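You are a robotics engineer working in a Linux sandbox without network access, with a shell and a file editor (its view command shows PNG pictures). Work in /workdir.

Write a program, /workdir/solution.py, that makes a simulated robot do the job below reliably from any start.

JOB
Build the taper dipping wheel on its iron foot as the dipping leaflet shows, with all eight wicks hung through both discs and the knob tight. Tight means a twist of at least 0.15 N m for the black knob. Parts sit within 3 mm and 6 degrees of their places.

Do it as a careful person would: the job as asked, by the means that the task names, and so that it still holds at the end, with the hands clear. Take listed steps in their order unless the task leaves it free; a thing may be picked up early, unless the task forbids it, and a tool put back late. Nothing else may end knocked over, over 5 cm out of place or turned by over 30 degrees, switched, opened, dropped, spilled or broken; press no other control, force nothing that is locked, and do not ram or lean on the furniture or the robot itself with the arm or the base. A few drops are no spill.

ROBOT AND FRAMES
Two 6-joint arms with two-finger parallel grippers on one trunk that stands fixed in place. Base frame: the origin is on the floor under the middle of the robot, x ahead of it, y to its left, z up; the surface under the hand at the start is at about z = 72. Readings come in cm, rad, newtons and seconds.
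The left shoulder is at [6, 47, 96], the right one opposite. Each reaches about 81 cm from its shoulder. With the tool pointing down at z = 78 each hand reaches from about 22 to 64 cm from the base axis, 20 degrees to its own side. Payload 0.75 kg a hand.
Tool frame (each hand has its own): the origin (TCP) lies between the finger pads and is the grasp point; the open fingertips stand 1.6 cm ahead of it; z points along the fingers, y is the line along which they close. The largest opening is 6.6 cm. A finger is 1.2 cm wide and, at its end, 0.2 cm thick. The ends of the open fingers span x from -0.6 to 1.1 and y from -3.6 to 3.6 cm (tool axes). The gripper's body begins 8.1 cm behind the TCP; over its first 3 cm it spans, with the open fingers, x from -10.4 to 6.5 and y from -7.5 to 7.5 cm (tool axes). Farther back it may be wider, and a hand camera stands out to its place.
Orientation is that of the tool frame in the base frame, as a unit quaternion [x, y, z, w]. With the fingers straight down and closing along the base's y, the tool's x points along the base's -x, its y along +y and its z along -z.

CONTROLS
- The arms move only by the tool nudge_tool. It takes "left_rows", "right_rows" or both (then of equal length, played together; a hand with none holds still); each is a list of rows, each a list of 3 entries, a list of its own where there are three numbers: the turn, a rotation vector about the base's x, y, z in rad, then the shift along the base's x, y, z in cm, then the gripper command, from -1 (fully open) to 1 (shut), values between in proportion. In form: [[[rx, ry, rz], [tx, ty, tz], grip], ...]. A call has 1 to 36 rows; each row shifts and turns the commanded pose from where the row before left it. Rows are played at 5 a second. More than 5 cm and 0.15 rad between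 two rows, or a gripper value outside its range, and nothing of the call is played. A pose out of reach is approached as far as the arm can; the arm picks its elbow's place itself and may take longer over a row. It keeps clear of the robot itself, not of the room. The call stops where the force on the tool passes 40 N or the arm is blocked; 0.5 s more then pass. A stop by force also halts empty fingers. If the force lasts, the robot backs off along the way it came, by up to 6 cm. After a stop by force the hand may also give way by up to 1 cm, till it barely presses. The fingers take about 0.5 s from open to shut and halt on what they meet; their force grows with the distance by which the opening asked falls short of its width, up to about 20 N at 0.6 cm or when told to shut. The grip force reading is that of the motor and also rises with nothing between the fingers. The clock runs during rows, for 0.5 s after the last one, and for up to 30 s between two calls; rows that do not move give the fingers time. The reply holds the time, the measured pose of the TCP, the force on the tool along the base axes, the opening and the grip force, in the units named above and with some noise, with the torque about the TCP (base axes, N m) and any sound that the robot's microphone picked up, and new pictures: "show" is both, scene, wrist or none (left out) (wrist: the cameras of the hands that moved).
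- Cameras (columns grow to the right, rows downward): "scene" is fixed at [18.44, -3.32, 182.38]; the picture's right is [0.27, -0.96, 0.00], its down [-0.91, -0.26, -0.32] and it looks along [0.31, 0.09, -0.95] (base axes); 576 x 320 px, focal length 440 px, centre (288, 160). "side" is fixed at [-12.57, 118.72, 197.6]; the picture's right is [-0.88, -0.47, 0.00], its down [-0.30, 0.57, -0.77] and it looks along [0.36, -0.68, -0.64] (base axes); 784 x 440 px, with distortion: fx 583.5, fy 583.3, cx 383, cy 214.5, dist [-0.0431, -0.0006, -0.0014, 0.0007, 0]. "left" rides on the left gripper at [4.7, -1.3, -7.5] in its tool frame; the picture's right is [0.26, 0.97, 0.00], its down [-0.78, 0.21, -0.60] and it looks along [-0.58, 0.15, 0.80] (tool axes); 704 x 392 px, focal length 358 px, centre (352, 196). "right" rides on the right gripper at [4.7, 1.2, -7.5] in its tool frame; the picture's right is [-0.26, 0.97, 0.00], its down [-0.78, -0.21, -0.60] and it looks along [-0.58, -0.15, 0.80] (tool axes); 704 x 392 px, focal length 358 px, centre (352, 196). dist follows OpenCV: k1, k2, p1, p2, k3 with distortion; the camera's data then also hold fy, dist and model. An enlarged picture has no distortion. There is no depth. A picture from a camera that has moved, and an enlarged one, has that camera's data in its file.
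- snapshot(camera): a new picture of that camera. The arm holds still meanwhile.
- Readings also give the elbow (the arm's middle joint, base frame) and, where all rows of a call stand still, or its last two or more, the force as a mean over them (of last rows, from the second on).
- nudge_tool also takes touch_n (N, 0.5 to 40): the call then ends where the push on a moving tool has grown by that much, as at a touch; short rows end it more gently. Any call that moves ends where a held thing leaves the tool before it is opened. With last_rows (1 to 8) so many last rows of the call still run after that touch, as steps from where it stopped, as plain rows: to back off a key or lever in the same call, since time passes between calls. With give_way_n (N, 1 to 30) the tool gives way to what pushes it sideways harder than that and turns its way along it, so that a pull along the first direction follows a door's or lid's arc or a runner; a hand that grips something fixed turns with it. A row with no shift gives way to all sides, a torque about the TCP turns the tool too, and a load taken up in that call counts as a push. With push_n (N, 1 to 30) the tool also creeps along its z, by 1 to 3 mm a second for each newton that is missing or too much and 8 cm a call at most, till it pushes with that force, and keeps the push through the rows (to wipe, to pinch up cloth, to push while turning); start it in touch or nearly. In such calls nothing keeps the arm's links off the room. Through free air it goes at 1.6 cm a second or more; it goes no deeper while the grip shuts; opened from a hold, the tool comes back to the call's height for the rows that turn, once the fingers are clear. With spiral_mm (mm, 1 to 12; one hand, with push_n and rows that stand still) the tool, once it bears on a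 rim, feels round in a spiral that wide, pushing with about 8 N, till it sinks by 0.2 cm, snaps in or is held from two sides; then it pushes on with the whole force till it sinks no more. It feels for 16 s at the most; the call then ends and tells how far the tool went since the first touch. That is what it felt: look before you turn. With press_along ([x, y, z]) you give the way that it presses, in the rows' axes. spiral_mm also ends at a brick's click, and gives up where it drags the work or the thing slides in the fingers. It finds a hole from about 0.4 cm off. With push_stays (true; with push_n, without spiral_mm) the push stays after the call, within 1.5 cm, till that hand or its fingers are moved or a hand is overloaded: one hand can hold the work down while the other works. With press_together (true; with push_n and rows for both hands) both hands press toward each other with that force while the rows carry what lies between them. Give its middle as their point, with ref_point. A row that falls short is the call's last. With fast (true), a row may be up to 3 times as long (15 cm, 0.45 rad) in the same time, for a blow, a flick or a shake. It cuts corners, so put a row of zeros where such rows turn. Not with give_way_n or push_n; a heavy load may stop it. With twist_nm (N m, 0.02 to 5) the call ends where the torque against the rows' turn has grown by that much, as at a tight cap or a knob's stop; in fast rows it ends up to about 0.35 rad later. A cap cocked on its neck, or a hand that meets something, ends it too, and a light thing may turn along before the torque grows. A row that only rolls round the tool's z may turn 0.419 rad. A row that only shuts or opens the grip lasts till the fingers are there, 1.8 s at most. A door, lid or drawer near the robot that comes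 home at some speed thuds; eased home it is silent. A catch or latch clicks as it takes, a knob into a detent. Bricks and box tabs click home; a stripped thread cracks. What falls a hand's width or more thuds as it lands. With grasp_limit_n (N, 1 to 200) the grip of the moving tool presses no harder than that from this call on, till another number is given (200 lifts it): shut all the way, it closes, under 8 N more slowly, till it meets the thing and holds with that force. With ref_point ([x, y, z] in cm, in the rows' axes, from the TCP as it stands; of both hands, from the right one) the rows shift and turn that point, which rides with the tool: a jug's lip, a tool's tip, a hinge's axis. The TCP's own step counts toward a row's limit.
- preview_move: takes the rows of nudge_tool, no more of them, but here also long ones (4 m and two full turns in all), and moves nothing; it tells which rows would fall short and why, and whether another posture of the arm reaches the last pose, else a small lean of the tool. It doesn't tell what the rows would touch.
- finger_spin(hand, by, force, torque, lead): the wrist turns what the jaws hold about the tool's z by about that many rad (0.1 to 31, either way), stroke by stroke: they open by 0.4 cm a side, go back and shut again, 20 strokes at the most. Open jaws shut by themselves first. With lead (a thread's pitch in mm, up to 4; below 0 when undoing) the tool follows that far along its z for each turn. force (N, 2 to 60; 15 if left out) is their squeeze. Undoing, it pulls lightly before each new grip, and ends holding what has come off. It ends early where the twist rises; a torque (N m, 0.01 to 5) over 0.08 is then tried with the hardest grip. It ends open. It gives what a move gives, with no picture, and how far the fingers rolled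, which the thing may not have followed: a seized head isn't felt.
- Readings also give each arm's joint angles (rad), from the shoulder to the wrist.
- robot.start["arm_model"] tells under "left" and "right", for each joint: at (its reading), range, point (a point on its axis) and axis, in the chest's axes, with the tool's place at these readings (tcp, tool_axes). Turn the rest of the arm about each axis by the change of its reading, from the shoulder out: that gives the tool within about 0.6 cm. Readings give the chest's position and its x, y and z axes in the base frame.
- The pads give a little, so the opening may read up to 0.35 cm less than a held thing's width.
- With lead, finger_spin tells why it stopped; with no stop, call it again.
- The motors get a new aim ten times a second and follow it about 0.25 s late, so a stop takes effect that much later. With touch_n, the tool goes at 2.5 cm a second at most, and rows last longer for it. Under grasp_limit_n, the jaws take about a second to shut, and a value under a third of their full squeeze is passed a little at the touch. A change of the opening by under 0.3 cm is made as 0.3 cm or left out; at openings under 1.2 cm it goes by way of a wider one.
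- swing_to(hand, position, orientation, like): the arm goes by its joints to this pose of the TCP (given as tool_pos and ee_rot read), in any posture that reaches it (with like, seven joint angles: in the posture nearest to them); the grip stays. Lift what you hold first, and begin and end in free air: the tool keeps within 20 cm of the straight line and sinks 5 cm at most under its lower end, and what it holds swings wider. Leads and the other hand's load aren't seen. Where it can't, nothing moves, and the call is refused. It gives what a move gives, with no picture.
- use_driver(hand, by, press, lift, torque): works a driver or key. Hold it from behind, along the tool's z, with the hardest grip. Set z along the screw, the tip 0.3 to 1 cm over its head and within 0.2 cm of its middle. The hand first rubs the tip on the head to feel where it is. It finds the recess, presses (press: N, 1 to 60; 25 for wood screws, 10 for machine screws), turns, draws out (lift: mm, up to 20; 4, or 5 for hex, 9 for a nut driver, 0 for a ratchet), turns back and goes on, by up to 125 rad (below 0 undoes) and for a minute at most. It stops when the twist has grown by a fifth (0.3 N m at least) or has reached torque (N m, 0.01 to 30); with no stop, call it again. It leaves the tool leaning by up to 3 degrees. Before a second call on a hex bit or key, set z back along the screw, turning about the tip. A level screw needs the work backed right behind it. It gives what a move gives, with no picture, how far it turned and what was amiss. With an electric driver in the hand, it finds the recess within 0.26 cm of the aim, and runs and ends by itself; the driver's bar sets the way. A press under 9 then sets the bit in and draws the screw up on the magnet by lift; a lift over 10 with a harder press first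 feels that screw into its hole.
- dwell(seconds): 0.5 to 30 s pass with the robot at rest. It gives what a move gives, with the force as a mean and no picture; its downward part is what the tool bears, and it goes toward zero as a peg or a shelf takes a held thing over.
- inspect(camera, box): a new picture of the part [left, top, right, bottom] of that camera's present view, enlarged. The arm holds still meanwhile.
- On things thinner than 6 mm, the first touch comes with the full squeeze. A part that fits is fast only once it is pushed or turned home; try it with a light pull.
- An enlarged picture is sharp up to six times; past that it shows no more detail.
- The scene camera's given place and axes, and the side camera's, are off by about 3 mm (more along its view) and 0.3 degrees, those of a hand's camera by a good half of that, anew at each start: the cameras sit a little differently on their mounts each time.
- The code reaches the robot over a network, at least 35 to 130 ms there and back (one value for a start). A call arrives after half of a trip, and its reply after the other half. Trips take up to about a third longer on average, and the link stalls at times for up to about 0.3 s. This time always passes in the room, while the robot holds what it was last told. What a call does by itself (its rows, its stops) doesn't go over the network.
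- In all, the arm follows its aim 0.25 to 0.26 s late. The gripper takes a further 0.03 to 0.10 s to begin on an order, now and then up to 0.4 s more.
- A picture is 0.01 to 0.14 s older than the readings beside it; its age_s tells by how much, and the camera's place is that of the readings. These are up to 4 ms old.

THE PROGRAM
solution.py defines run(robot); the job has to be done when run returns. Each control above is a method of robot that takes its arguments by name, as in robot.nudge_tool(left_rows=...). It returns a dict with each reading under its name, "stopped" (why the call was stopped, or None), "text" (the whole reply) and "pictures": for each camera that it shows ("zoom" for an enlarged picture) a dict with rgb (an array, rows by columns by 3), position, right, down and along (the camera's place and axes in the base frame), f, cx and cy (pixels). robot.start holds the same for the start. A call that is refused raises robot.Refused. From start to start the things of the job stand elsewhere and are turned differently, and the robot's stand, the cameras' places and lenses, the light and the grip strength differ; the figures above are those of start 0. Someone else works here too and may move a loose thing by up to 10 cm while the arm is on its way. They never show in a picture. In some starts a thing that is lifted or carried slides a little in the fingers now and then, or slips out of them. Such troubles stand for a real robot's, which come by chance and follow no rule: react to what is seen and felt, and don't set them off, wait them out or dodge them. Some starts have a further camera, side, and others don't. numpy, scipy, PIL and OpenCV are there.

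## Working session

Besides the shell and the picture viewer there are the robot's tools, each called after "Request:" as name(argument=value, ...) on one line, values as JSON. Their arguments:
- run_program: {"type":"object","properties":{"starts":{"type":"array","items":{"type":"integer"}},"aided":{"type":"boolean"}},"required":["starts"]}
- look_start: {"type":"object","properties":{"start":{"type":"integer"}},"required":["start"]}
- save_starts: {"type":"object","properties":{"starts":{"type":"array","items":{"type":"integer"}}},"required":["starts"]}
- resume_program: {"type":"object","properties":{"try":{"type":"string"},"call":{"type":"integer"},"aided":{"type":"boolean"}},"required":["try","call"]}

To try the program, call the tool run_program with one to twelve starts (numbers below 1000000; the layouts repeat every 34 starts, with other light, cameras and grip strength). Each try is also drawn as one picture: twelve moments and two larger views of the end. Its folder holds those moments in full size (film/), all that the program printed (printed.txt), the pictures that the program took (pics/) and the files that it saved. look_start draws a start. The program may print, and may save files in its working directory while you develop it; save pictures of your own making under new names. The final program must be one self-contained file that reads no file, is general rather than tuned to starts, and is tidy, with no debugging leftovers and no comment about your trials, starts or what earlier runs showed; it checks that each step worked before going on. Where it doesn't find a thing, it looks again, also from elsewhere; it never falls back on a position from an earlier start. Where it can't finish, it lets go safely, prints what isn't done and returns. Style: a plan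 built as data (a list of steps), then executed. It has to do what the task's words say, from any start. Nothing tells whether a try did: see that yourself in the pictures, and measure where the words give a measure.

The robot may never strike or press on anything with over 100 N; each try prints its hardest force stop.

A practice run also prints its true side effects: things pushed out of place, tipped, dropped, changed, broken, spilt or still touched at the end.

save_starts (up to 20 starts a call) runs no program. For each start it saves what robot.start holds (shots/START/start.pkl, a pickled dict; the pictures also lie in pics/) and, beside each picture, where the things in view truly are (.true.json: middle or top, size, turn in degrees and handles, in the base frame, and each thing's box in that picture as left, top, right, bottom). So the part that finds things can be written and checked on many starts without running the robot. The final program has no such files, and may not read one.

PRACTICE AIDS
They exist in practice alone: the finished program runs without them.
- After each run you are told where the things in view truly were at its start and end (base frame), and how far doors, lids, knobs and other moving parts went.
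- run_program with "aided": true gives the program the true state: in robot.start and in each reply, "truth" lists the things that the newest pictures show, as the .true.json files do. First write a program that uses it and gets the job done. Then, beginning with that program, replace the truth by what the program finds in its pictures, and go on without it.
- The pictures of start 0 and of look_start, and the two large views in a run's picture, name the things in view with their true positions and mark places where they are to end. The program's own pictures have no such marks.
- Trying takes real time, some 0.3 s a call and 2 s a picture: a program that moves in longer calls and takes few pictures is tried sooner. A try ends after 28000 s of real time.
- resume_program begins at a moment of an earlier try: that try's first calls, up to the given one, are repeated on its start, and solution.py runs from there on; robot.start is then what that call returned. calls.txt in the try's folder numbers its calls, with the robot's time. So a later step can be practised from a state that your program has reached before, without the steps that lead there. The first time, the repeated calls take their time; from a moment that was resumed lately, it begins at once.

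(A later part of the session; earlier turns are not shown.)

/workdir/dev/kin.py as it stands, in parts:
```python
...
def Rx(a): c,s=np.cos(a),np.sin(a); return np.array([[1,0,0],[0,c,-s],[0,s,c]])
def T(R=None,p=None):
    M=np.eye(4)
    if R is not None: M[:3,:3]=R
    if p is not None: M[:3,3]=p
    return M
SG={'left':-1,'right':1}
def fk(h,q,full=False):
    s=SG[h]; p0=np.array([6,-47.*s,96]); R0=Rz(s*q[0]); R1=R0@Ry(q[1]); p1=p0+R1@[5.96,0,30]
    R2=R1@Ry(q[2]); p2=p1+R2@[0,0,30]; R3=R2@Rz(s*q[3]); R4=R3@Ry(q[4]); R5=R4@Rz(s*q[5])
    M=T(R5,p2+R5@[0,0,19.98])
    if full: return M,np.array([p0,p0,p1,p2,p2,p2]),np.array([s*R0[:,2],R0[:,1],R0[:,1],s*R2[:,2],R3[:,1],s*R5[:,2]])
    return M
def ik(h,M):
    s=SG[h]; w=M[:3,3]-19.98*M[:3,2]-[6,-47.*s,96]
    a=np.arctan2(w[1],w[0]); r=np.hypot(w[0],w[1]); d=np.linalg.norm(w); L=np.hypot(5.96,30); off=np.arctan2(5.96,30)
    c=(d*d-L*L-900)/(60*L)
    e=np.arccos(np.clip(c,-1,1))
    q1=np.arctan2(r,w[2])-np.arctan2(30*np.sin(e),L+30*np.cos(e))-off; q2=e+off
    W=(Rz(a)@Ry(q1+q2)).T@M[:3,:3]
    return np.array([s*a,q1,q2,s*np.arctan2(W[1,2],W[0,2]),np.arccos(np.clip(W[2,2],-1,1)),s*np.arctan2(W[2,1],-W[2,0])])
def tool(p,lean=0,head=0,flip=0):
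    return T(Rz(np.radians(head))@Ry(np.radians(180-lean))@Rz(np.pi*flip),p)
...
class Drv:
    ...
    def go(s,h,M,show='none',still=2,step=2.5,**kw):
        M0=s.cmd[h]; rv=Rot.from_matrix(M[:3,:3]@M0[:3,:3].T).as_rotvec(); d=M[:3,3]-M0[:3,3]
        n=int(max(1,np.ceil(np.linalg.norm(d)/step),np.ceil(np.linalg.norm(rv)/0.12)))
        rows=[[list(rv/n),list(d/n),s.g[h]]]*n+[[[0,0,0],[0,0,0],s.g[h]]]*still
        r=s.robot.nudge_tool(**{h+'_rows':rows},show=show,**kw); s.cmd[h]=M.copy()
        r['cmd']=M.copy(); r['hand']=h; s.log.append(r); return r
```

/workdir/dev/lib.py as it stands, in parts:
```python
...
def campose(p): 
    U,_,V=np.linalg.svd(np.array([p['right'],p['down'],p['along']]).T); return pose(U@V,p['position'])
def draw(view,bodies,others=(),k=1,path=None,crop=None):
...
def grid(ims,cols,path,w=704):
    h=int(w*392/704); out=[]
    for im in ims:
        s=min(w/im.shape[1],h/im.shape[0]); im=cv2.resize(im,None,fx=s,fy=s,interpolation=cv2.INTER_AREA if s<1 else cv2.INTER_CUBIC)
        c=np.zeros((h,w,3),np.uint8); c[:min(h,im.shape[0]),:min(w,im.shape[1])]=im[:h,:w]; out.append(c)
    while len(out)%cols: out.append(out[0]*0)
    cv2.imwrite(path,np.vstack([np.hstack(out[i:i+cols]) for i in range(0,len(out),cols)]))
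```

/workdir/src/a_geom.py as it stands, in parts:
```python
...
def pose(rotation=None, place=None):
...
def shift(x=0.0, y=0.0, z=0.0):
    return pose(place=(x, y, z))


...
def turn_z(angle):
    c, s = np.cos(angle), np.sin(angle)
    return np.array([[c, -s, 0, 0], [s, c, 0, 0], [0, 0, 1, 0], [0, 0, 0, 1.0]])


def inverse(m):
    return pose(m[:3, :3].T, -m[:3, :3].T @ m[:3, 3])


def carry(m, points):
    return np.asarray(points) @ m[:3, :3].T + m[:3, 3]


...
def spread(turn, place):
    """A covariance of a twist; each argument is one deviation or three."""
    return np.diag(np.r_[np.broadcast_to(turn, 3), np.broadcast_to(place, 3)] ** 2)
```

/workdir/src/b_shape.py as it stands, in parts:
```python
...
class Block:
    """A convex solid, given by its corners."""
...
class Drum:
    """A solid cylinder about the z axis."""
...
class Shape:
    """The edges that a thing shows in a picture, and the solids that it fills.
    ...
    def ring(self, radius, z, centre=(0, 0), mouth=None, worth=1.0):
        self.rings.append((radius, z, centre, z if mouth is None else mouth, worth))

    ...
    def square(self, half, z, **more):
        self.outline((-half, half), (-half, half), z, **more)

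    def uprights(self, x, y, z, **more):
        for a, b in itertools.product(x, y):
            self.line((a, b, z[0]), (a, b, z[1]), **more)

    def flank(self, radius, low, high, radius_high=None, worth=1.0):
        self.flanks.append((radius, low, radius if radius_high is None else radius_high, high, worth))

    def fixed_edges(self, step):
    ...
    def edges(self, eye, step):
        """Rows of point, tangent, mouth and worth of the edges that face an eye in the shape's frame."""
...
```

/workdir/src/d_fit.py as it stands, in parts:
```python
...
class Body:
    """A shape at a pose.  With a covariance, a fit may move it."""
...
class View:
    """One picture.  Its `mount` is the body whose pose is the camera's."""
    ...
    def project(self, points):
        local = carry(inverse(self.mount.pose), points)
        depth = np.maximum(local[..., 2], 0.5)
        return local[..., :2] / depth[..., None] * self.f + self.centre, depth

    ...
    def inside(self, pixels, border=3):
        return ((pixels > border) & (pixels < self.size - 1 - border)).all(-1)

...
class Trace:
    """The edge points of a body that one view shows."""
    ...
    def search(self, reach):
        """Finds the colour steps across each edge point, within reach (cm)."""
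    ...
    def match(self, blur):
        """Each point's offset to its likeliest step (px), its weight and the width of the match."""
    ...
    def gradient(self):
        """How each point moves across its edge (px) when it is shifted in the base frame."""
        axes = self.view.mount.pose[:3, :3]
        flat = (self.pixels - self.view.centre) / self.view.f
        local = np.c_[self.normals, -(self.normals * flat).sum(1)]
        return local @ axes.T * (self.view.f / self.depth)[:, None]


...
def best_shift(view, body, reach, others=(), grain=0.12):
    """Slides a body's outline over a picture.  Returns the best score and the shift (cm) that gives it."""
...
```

View /tmp/a.png

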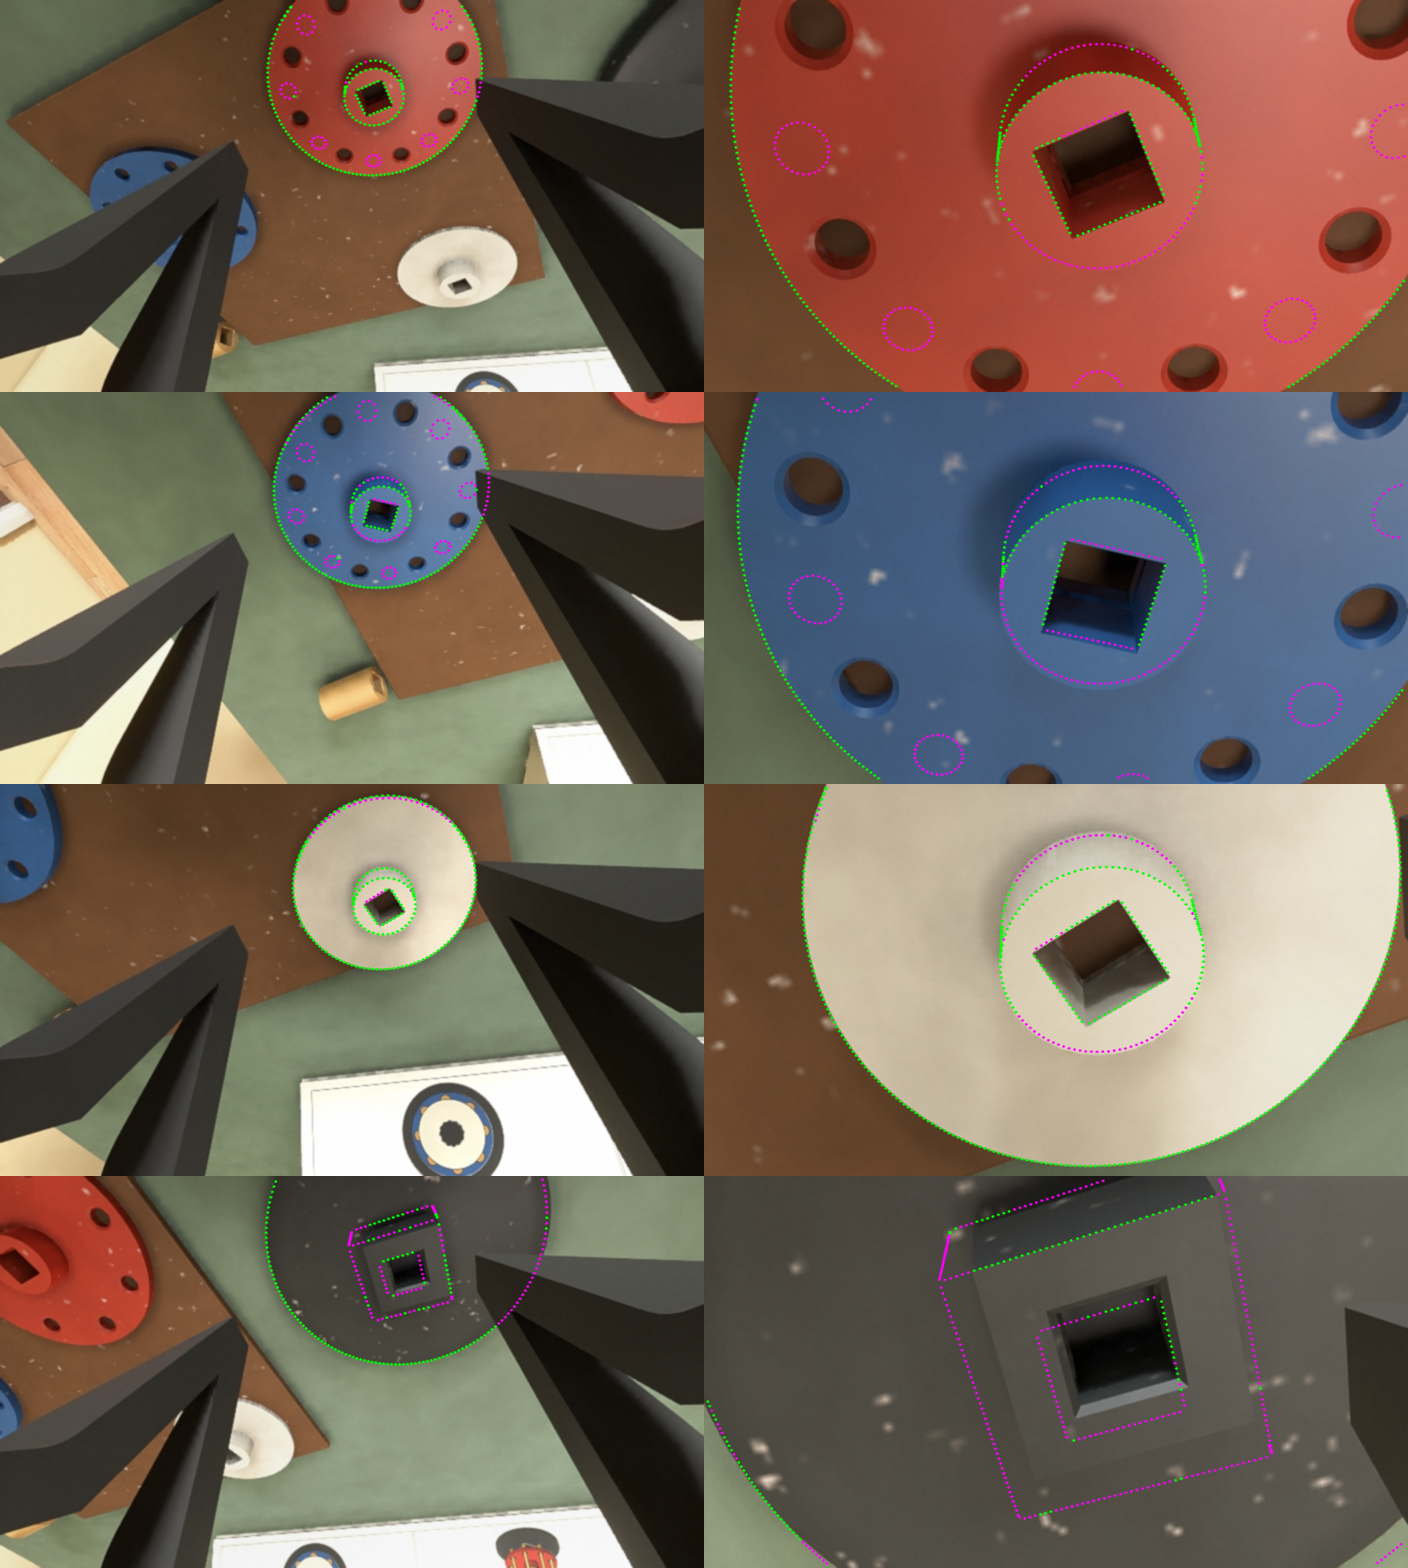

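```bash
cd /workdir; cat > dev/dims.py <<'EOF'
from lib import *
def allrows(shape,eye,step):
    s=shape.solids; shape.solids=[]; 
    rows=[shape.fixed_edges(step)]
    sv=(shape.rings,shape.lines,shape.cache); shape.rings,shape.lines,shape.cache=[],[],{}
    rows.append(shape.edges(eye,step)); shape.rings,shape.lines,shape.cache=sv; shape.solids=s
    return np.vstack(rows)
def fitdims(make,P,free,cases,blurs=(.15,.08,.04,.02,.012,.01),verbose=True):
    """cases: list of (views, body, others)"""
    for blur in blurs:
        sh=make(**P); shd=[make(**{**P,k:P[k]+1e-5}) for k in free]
        H=np.eye(len(free))/.3**2; g=np.zeros(len(free))
        for views,b,others in cases:
            b.shape=sh; fit(views,[b],max(2*blur,.03),others)
            A=[];y=[]
            for v in views:
                t=Trace(v,b,others)
                if len(t.rows)<4: continue
                eye=carry(inverse(b.pose),v.eye); R0=allrows(sh,eye,t.step)
                from scipy.spatial import cKDTree
                idx=cKDTree(R0[:,:6]).query(t.rows[:,:6])[1]
                t.search(3*blur); miss,w,width=t.match(blur); G=t.gradient()
                cols=[]
                for s in shd:
                    R1=allrows(s,eye,t.step)
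                    cols.append((((R1[idx,:3]-R0[idx,:3])/1e-5)@b.pose[:3,:3].T*G).sum(1) if R1.shape==R0.shape else 0*miss)
                W=np.sqrt(w*t.worth)/width
                A.append(np.c_[np.cross(t.points-b.pose[:3,3],G),G,np.array(cols).T]*W[:,None]); y.append(miss*W)
            if not A: continue
            A=np.vstack(A);y=np.concatenate(y); N=A.T@A; r=A.T@y
            N[:6,:6]+=np.linalg.inv(b.cov+1e-12*np.eye(6))
            K=N[6:,:6]@np.linalg.inv(N[:6,:6]); H+=N[6:,6:]-K@N[:6,6:]; g+=r[6:]-K@r[:6]
        d=np.linalg.solve(H,g)
        for k,x in zip(free,d): P[k]+=x
    sd=np.sqrt(np.diag(np.linalg.inv(H)))
    if verbose: print({k:(round(float(P[k]),3),round(float(s),3)) for k,s in zip(free,sd)})
    for c in cases: c[1].shape=make(**P)
    return P
def own_fingers(h,width=6.6):
    # rough, in camera frame
    s=-1 if h=='left' else 1
    cam=pose(np.array([[-.256*s,.967,0],[-.776,-.206*s,-.597],[-.576,-.153*s,.803]]).T,[4.75,1.25*s,-7.5])
    out=[]
    for sg in(-1,1):
        y=width/2
        c=[(x,sg*yy,z) for x,yy,z in[(-.1,y,1.6),(1.1,y,1.6),(-.1,y+.25,1.6),(1.1,y+.25,1.6),(-1.7,y,-6),(2.3,y,-6),(-1.7,y+2.5,-6),(2.3,y+2.5,-6)]]
        out.append(Body(Shape(Block(c)),inverse(cam),margin=.15))
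    return out
EOF
cat > /tmp/t2.py <<'EOF'
import sys,time; sys.path.insert(0,'/workdir/dev')
from dims import *
def disc(R,t,h,rh=1.5,a=0.75,Rh=4.6,ri=0.42,rc=0.55,cd=0.12,holes=True,rb=.42):
    s=Shape(Drum(R,0,t),Drum(rh,t,h)); s.ring(R,0); s.ring(R,t); s.ring(rh,h); s.ring(rh,t,worth=.3); s.flank(rh,t,h); s.square(a,h)
    if holes:
        for k in range(8):
            c=Rh*np.cos(k*np.pi/4),Rh*np.sin(k*np.pi/4)
            s.ring(ri,t-cd,c,mouth=t); s.ring(rc,t,c,worth=.5)
    return s
def foot(t=1.2,b=1.7,h=3.5,a=0.88,ai=.73,cd=.15):
    s=Shape(Drum(7,0,t),box((-b,b),(-b,b),(t,h))); s.ring(7,0); s.ring(7,t); s.square(b,h); s.square(b,t); s.square(a,h); s.square(ai,h-cd,mouth=h); s.uprights((-b,b),(-b,b),(t,h)); return s
log=pickle.load(open('/workdir/runs/003_start0/log.pkl','rb'))
pics=[list(r['pictures'].values())[0] for r in log if r['pictures']]
L=pickle.load(open('/workdir/runs/005_start0/log.pkl','rb'))
ims=[]
for i,mk,P,free,W in((0,disc,dict(R=5.6,t=.7,h=2.,rh=1.5,a=.75,Rh=4.6,ri=.42,rc=.55,cd=.12),'t h rh a Rh ri rc cd',shift(41.5,-18.3,72.6)@turn_z(-83*DEG)),
   (2,disc,dict(R=5.6,t=.8,h=2.2,rh=1.5,a=.75,Rh=4.6,ri=.42,rc=.55,cd=.12),'t h rh a Rh ri rc cd',shift(46.8,-34.1,72.6)@turn_z(151*DEG)),
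   (4,disc,dict(R=4.6,t=.4,h=1.7,rh=1.5,a=.75,holes=False),'t h rh a',shift(57.8,-15.8,72.6)@turn_z(-162*DEG)),
   (8,foot,dict(t=1.5,b=1.7,h=3.5,a=0.88,ai=.73,cd=.15),'t b h a ai cd',shift(47,0,72))):
    cases=[]
    for pp,h in [(pics[i:i+2],'right')]+[([r['pictures'][r['hand']]],r['hand']) for r in L[1:] if r['pictures']]:
        m=Body(None,campose(pp[0])); vs=[View(p,m,own_fingers(h)) for p in pp]
        b=Body(mk(**P),W.copy(),spread(.1,1))
        if not vs[0].inside(vs[0].project(W[:3,3])[0],30): continue
        s,d=best_shift(vs[0],b,3); b.pose[:3,3]+=d
        o=fit(vs[:1],[b],0.5); o=fit(vs,[b],0.15)
        if s>.4 and o.count[b]>100: cases.append((vs,b,[]))
    print(len(cases)); fitdims(mk,P,free.split(),cases); 
    sh=[fit(c[0],[c[1]],.03).share[c[1]] for c in cases]; print(np.round(sh,2))
    cases=[c for c,s in zip(cases,sh) if s>np.median(sh)*.8];fitdims(mk,P,free.split(),cases,(.03,.02,.01,.01)); 
    ims+=[draw(cases[0][0][1],[cases[0][1]]),draw(cases[3][0][0],[cases[3][1]])]
grid(ims,2,'/tmp/a.png')
EOF
time python3 /tmp/t2.py
```

```text
22
{'t': (0.516, 0.006), 'h': (1.937, 0.007), 'rh': (1.492, 0.001), 'a': (0.716, 0.002), 'Rh': (4.476, 0.002), 'ri': (0.429, 0.001), 'rc': (0.443, 0.002), 'cd': (0.094, 0.003)}
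[0.76 0.87 0.83 0.77 0.78 0.87 0.82 0.83 0.86 0.78 0.87 0.81 0.85 0.76 0.77 0.81 0.81 0.77 0.76 0.77 0.76 0.76]
{'t': (0.516, 0.006), 'h': (1.938, 0.007), 'rh': (1.492, 0.001), 'a': (0.718, 0.002), 'Rh': (4.476, 0.002), 'ri': (0.432, 0.001), 'rc': (0.443, 0.002), 'cd': (0.094, 0.003)}
15
{'t': (0.507, 0.007), 'h': (2.144, 0.008), 'rh': (1.493, 0.001), 'a': (0.725, 0.002), 'Rh': (4.486, 0.002), 'ri': (0.446, 0.001), 'rc': (0.452, 0.002), 'cd': (0.091, 0.004)}
[0.87 0.88 0.86 0.86 0.86 0.83 0.84 0.84 0.81 0.79 0.83 0.85 0.81 0.77 0.81]
{'t': (0.507, 0.007), 'h': (2.144, 0.008), 'rh': (1.493, 0.001), 'a': (0.725, 0.002), 'Rh': (4.486, 0.002), 'ri': (0.446, 0.001), 'rc': (0.45, 0.002), 'cd': (0.091, 0.004)}
20
{'t': (0.0, 0.003), 'h': (1.432, 0.005), 'rh': (1.492, 0.001), 'a': (0.669, 0.004)}
[0.89 0.87 0.93 0.87 0.86 0.89 0.88 0.81 0.9  0.92 0.87 0.94 0.85 0.91 0.86 0.91 0.83 0.88 0.91 0.89]
{'t': (-0.0, 0.003), 'h': (1.432, 0.005), 'rh': (1.492, 0.001), 'a': (0.658, 0.004)}
31
{'t': (1.205, 0.007), 'b': (1.723, 0.001), 'h': (3.327, 0.008), 'a': (0.737, 0.002), 'ai': (0.732, 0.002), 'cd': (0.069, 0.005)}
[0.58 0.73 0.72 0.75 0.76 0.71 0.74 0.73 0.73 0.55 0.56 0.72 0.71 0.71 0.73 0.72 0.75 0.76 0.73 0.75 0.81 0.72 0.77 0.71 0.8  0.74 0.75 0.76 0.77 0.8  0.74]
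{'t': (1.149, 0.008), 'b': (1.722, 0.001), 'h': (3.289, 0.008), 'a': (0.721, 0.003), 'ai': (0.727, 0.003), 'cd': (0.085, 0.007)}Traceback (most recent call last):
  File "/tmp/t2.py", line 31, in <module>
    ims+=[draw(cases[0][0][1],[cases[0][1]]),draw(cases[3][0][0],[cases[3][1]])]
               ~~~~~~~~~~~^^^
IndexError: list index out of range

real	0m24.075s
user	0m23.592s
sys	0m0.677s
```

View /tmp/a.png

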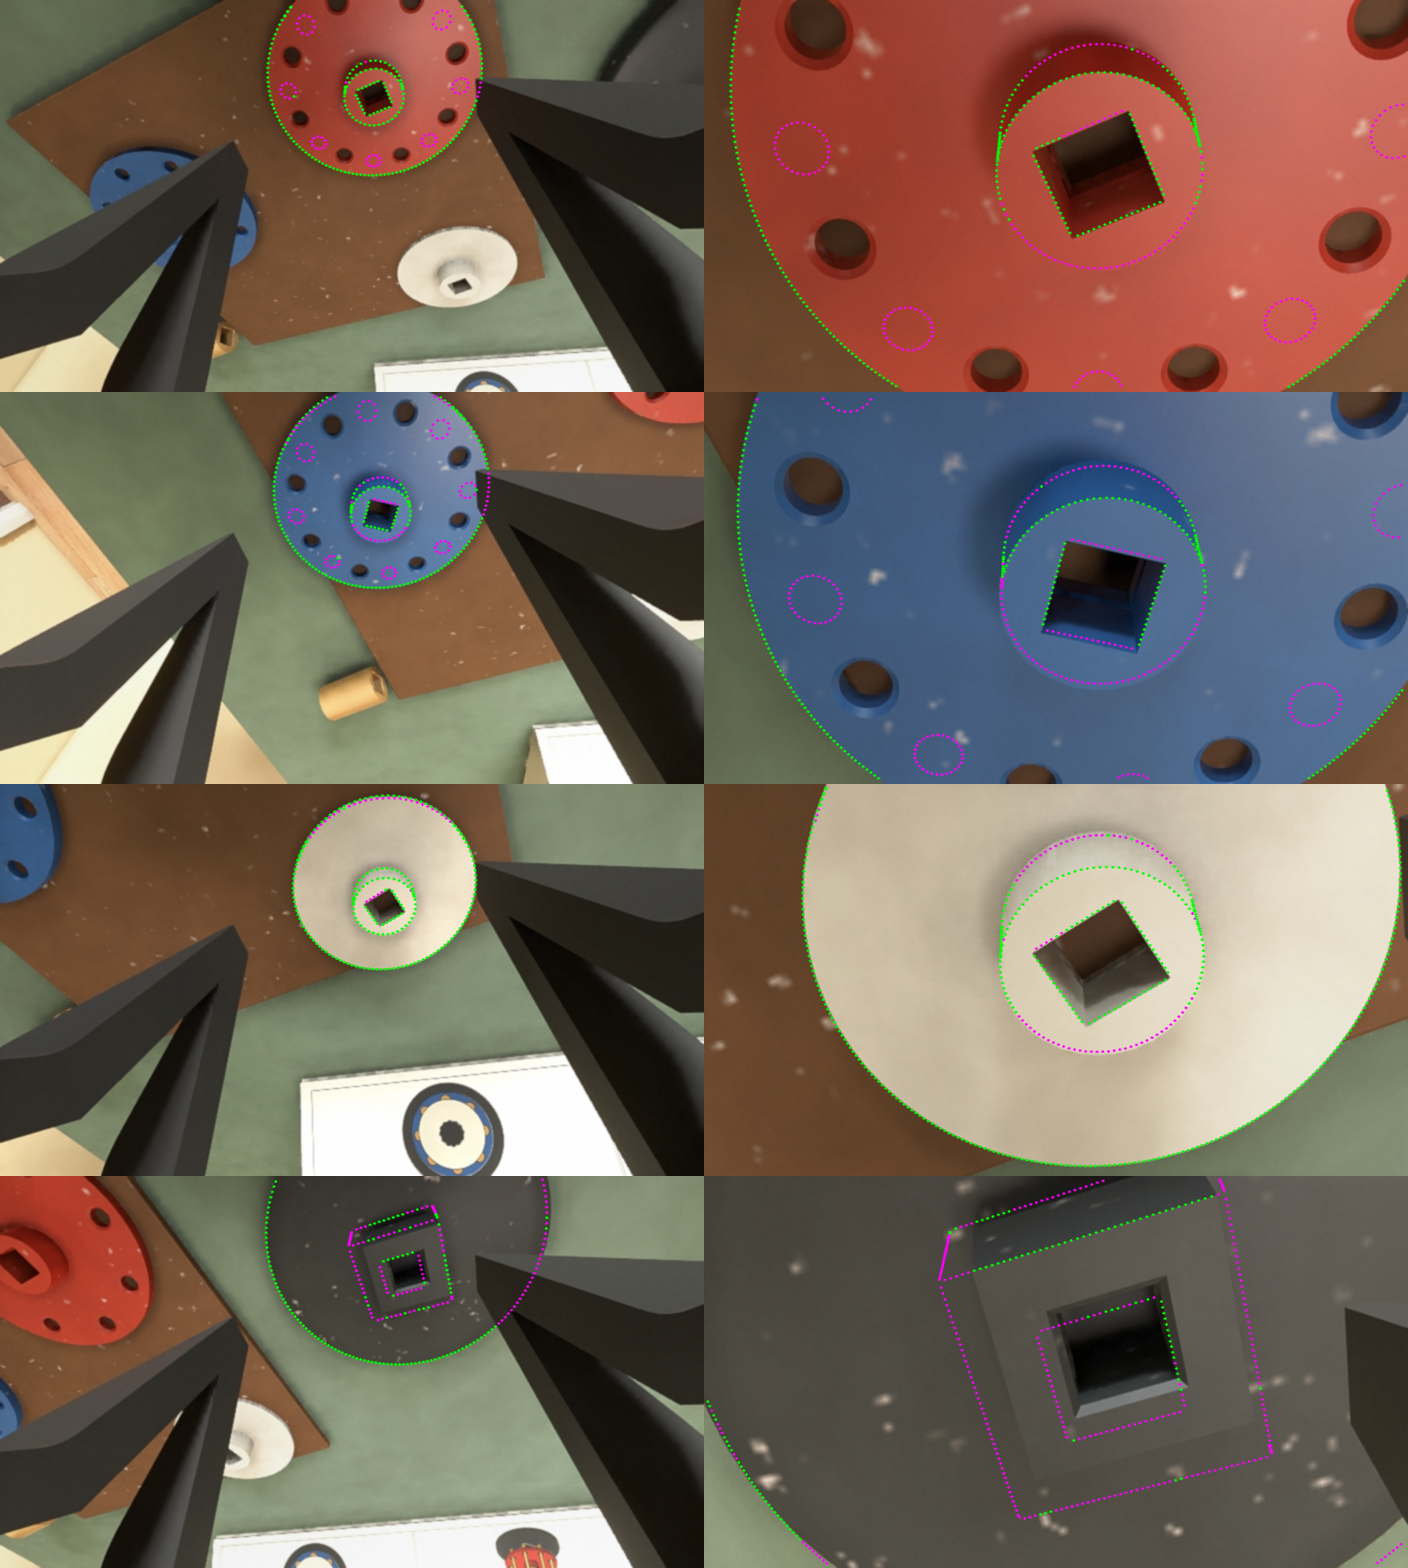

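```bash
cd /workdir; cat >> dev/kin.py <<'EOF'
def camT(h):
    s=SG[h]; U,_,V=np.linalg.svd(np.array([[-.256*s,.967,0],[-.776,-.206*s,-.597],[-.576,-.153*s,.803]]).T)
    return T(U@V,[4.75,1.25*s,-7.5])
def aim(h,P,dist,elev,az,down=0.15):
    """camera looks at P from dist, elev deg above horizontal, viewing direction azimuth az; level camera"""
    C=camT(h); e,a=np.radians([elev,az]); d=np.array([np.cos(e)*np.cos(a),np.cos(e)*np.sin(a),-np.sin(e)])
    l=np.array([-np.sin(a),np.cos(a),0]); R=np.array([l,np.cross(d,l),d]).T@Rx(np.arctan(down))
    return T(R,np.array(P)-dist*d)@np.linalg.inv(C)
def zoom(D,h,pic,P,rad):
    d=np.array(P)-pic['position']; z=d@pic['along']
    u=pic['cx']+pic['f']*(d@pic['right'])/z; v=pic['cy']+pic['f']*(d@pic['down'])/z
    r=min(pic['f']*rad/z,195); u=np.clip(u,r*1.79,704-r*1.79); v=np.clip(v,r,392-r)
    z=D.robot.inspect(camera=h,box=[int(b) for b in [u-r*1.79,v-r,u+r*1.79,v+r]]); return z['pictures']['zoom']
EOF
cat > solution.py <<'EOF'
import sys,pickle,time; sys.path.insert(0,'/workdir/dev')
from kin import *
np.set_printoptions(precision=2,suppress=True,linewidth=200)
def run(robot):
    D=Drv(robot); out=[]
    tr={t['name']:t for t in robot.start['truth']}
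    def C(n): return np.array(tr[n]['centre'])
    def view(h,name,P,rads,vs,zmin):
        for dist,el,az in vs:
            M=aim(h,P,dist,el,az); q=ik(h,M)
            if np.abs(fk(h,q)-M).max()>1e-3 or M[2,3]<zmin or q[2]>3.05: print('skip',name,dist,el,az,M[2,3],q); continue
            r=D.go(h,M,show='wrist',still=1); pic=r['pictures'][h]
            if r['stopped']: print(name,r['stopped'])
            out.append(dict(name=name,h=h,pics=[pic]+[zoom(D,h,pic,P+np.array([0,0,dz]),rad) for dz,rad in rads],r=r))
    D.go('left',tool([35,45,100],10,0))
    for n in('red guide disc','blue wick disc','white keeper disc'):
        view('right',n,C(n),[(0,5)],[(22,65,20),(24,35,35),(24,40,-15)],78.5)
    view('right','wooden sleeve',C('wooden sleeve'),[(0,3.6)],[(20,65,0),(22,35,25),(22,35,-20)],78.5)
    view('right','iron foot',C('iron foot'),[(0,6.5),(1,2.8)],[(22,65,50),(26,30,70),(26,35,30)],78.5)
    D.go('right',tool([35,-25,95],10,20))
    view('left','knob',C('black knob'),[(0,2.8)],[(25,75,-20),(28,40,-65)],86)
    view('left','post',C('square post'),[(0,7.5),(5.5,2.8),(-5,3.5)],[(28,45,-20),(26,30,-55),(26,25,-5)],83)
    view('left','rack',C('wick rack board')+[5,0,3],[(0,7)],[(28,65,-20),(32,35,-35)],89)
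    view('left','wick',np.array([tr['weighted wick']['centre'][0]-5,C('wick rack board')[1]-2.5,79]),[(0,6),(4,2.8)],[(26,18,-10),(24,25,-30)],81)
    # gripper seen by the other hand
    for lean,head,g in((0,0,-1),(0,-60,-1),(0,-90,0),(40,-20,0),(0,40,1)):
        D.g['left']=g; M=tool([33,14,98],lean,head); r0=D.go('left',M)
        for el,az in((12,75),):
            r=D.go('right',aim('right',M[:3,3]-4*M[:3,2],30,el,az,0.2),show='wrist'); pic=r['pictures']['right']
            out.append(dict(name='grip',h='right',pics=[pic,zoom(D,'right',pic,M[:3,3]-5*M[:3,2],9)],r=r))
    for g in(-1,-.5,0,.5,1):
        D.g['left']=D.g['right']=g; 
        for h in SG:
            r=D.go(h,D.cmd[h],show='wrist',still=3); out.append(dict(name='own',h=h,pics=[r['pictures'][h]],r=r)); print(g,r[h+'_gripper_width'],r[h+'_grasp_force'])
    pickle.dump((robot.start,out),open('log.pkl','wb'))
EOF
```

```text
(no output)
```

Request:
run_program(starts=[8], aided=true)

```text
start 8: the program ran to its end; ended at 95 s after 81 calls; force stops 0; side effects: none; picture: runs/006_start8/film.png
truly, at the start (base frame, cm): square post middle [41.0, 36.0, 79.9], turned -90.0 degrees; red guide disc middle [44.1, -22.3, 73.6], turned 108.0 degrees; blue wick disc middle [43.0, -41.4, 73.5], turned -8.0 degrees; wooden sleeve middle [53.9, -33.0, 74.9], turned -97.0 degrees; white keeper disc middle [61.1, -23.2, 73.4], turned 52.0 degrees; weighted wick middle [50.0, 38.5, 79.0], turned 0.0 degrees; weighted wick middle [50.0, 33.5, 79.0], turned 0.0 degrees; weighted wick middle [50.0, 28.5, 79.0], turned 0.0 degrees; weighted wick middle [50.0, 23.5, 79.0], turned 0.0 degrees; weighted wick middle [55.0, 38.5, 79.0], turned 0.0 degrees; weighted wick middle [55.0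, 33.5, 79.0], turned 0.0 degrees; weighted wick middle [55.0, 28.5, 79.0], turned 0.0 degrees; weighted wick middle [55.0, 23.5, 79.0], turned 0.0 degrees; black knob middle [32.4, 34.0, 73.5], turned -167.0 degrees; iron foot middle [47.0, 0.0, 73.7], turned -90.0 degrees; wick rack board middle [47.0, 31.0, 77.4], turned -90.0 degrees
truly, at the end (base frame, cm): square post middle [41.0, 36.0, 79.9], turned -90.0 degrees; red guide disc middle [44.1, -22.3, 73.6], turned 108.0 degrees; blue wick disc middle [43.0, -41.4, 73.5], turned -8.0 degrees; wooden sleeve middle [53.9, -33.0, 74.9], turned -97.0 degrees; white keeper disc middle [61.1, -23.2, 73.4], turned 52.0 degrees; weighted wick middle [50.0, 38.5, 79.0], turned 0.0 degrees; weighted wick middle [50.0, 33.5, 79.0], turned 0.0 degrees; weighted wick middle [50.0, 28.5, 79.0], turned 0.0 degrees; weighted wick middle [50.0, 23.5, 79.0], turned 0.0 degrees; weighted wick middle [55.0, 38.5, 79.0], turned 0.0 degrees; weighted wick middle [55.0, 33.5, 79.0], turned 0.0 degrees; weighted wick middle [55.0, 28.5, 79.0], turned 0.0 degrees; weighted wick middle [55.0, 23.5, 79.0], turned 0.0 degrees; black knob middle [32.4, 34.0, 73.5], turned -167.0 degrees; iron foot middle [47.0, 0.0, 73.7], turned -90.0 degrees; wick rack board middle [47.0, 31.0, 77.4], turned -90.0 degrees
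skip iron foot 22 65 50 84.90623528349397 [ 0.85  1.25  0.2  -0.01  2.05 -0.28]
skip knob 28 40 -65 84.44127245241266 [-0.15 -0.23  2.63  0.12  0.72 -1.64]
-1 6.55 0.0
-1 6.59 0.1
-0.5 4.96 0.1
-0.5 5.0 0.1
0 3.25 0.0
0 3.3 0.1
0.5 1.66 0.0
0.5 1.7 0.0
1 0.0 17.4
1 0.0 17.5
```

```bash
cd /workdir; cat > /tmp/v.py <<'EOF'
import sys; sys.path.insert(0,'/workdir/dev')
from lib import *
st,out=pickle.load(open('/workdir/runs/006_start8/log.pkl','rb'))
def lab(i,k):
    im=out[i]['pics'][k]['rgb'][...,::-1].copy(); cv2.putText(im,f'{i}.{k}',(4,22),0,.8,(0,255,255),2); return im
print([(i,o['name'],len(o['pics'])) for i,o in enumerate(out)])
grid([lab(i,1) for i,o in enumerate(out) if o['name']=='grip'],2,'/tmp/a.png')
grid([lab(i,k) for i,o in enumerate(out) if o['name'] in('post','wick','knob','rack') for k in range(1,len(o['pics']))],3,'/tmp/b.png',560)
EOF
python3 /tmp/v.py
```

```text
[(0, 'red guide disc', 2), (1, 'red guide disc', 2), (2, 'red guide disc', 2), (3, 'blue wick disc', 2), (4, 'blue wick disc', 2), (5, 'blue wick disc', 2), (6, 'white keeper disc', 2), (7, 'white keeper disc', 2), (8, 'white keeper disc', 2), (9, 'wooden sleeve', 2), (10, 'wooden sleeve', 2), (11, 'wooden sleeve', 2), (12, 'iron foot', 3), (13, 'iron foot', 3), (14, 'knob', 2), (15, 'post', 4), (16, 'post', 4), (17, 'post', 4), (18, 'rack', 2), (19, 'rack', 2), (20, 'wick', 3), (21, 'wick', 3), (22, 'grip', 2), (23, 'grip', 2), (24, 'grip', 2), (25, 'grip', 2), (26, 'grip', 2), (27, 'own', 1), (28, 'own', 1), (29, 'own', 1), (30, 'own', 1), (31, 'own', 1), (32, 'own', 1), (33, 'own', 1), (34, 'own', 1), (35, 'own', 1), (36, 'own', 1)]
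```

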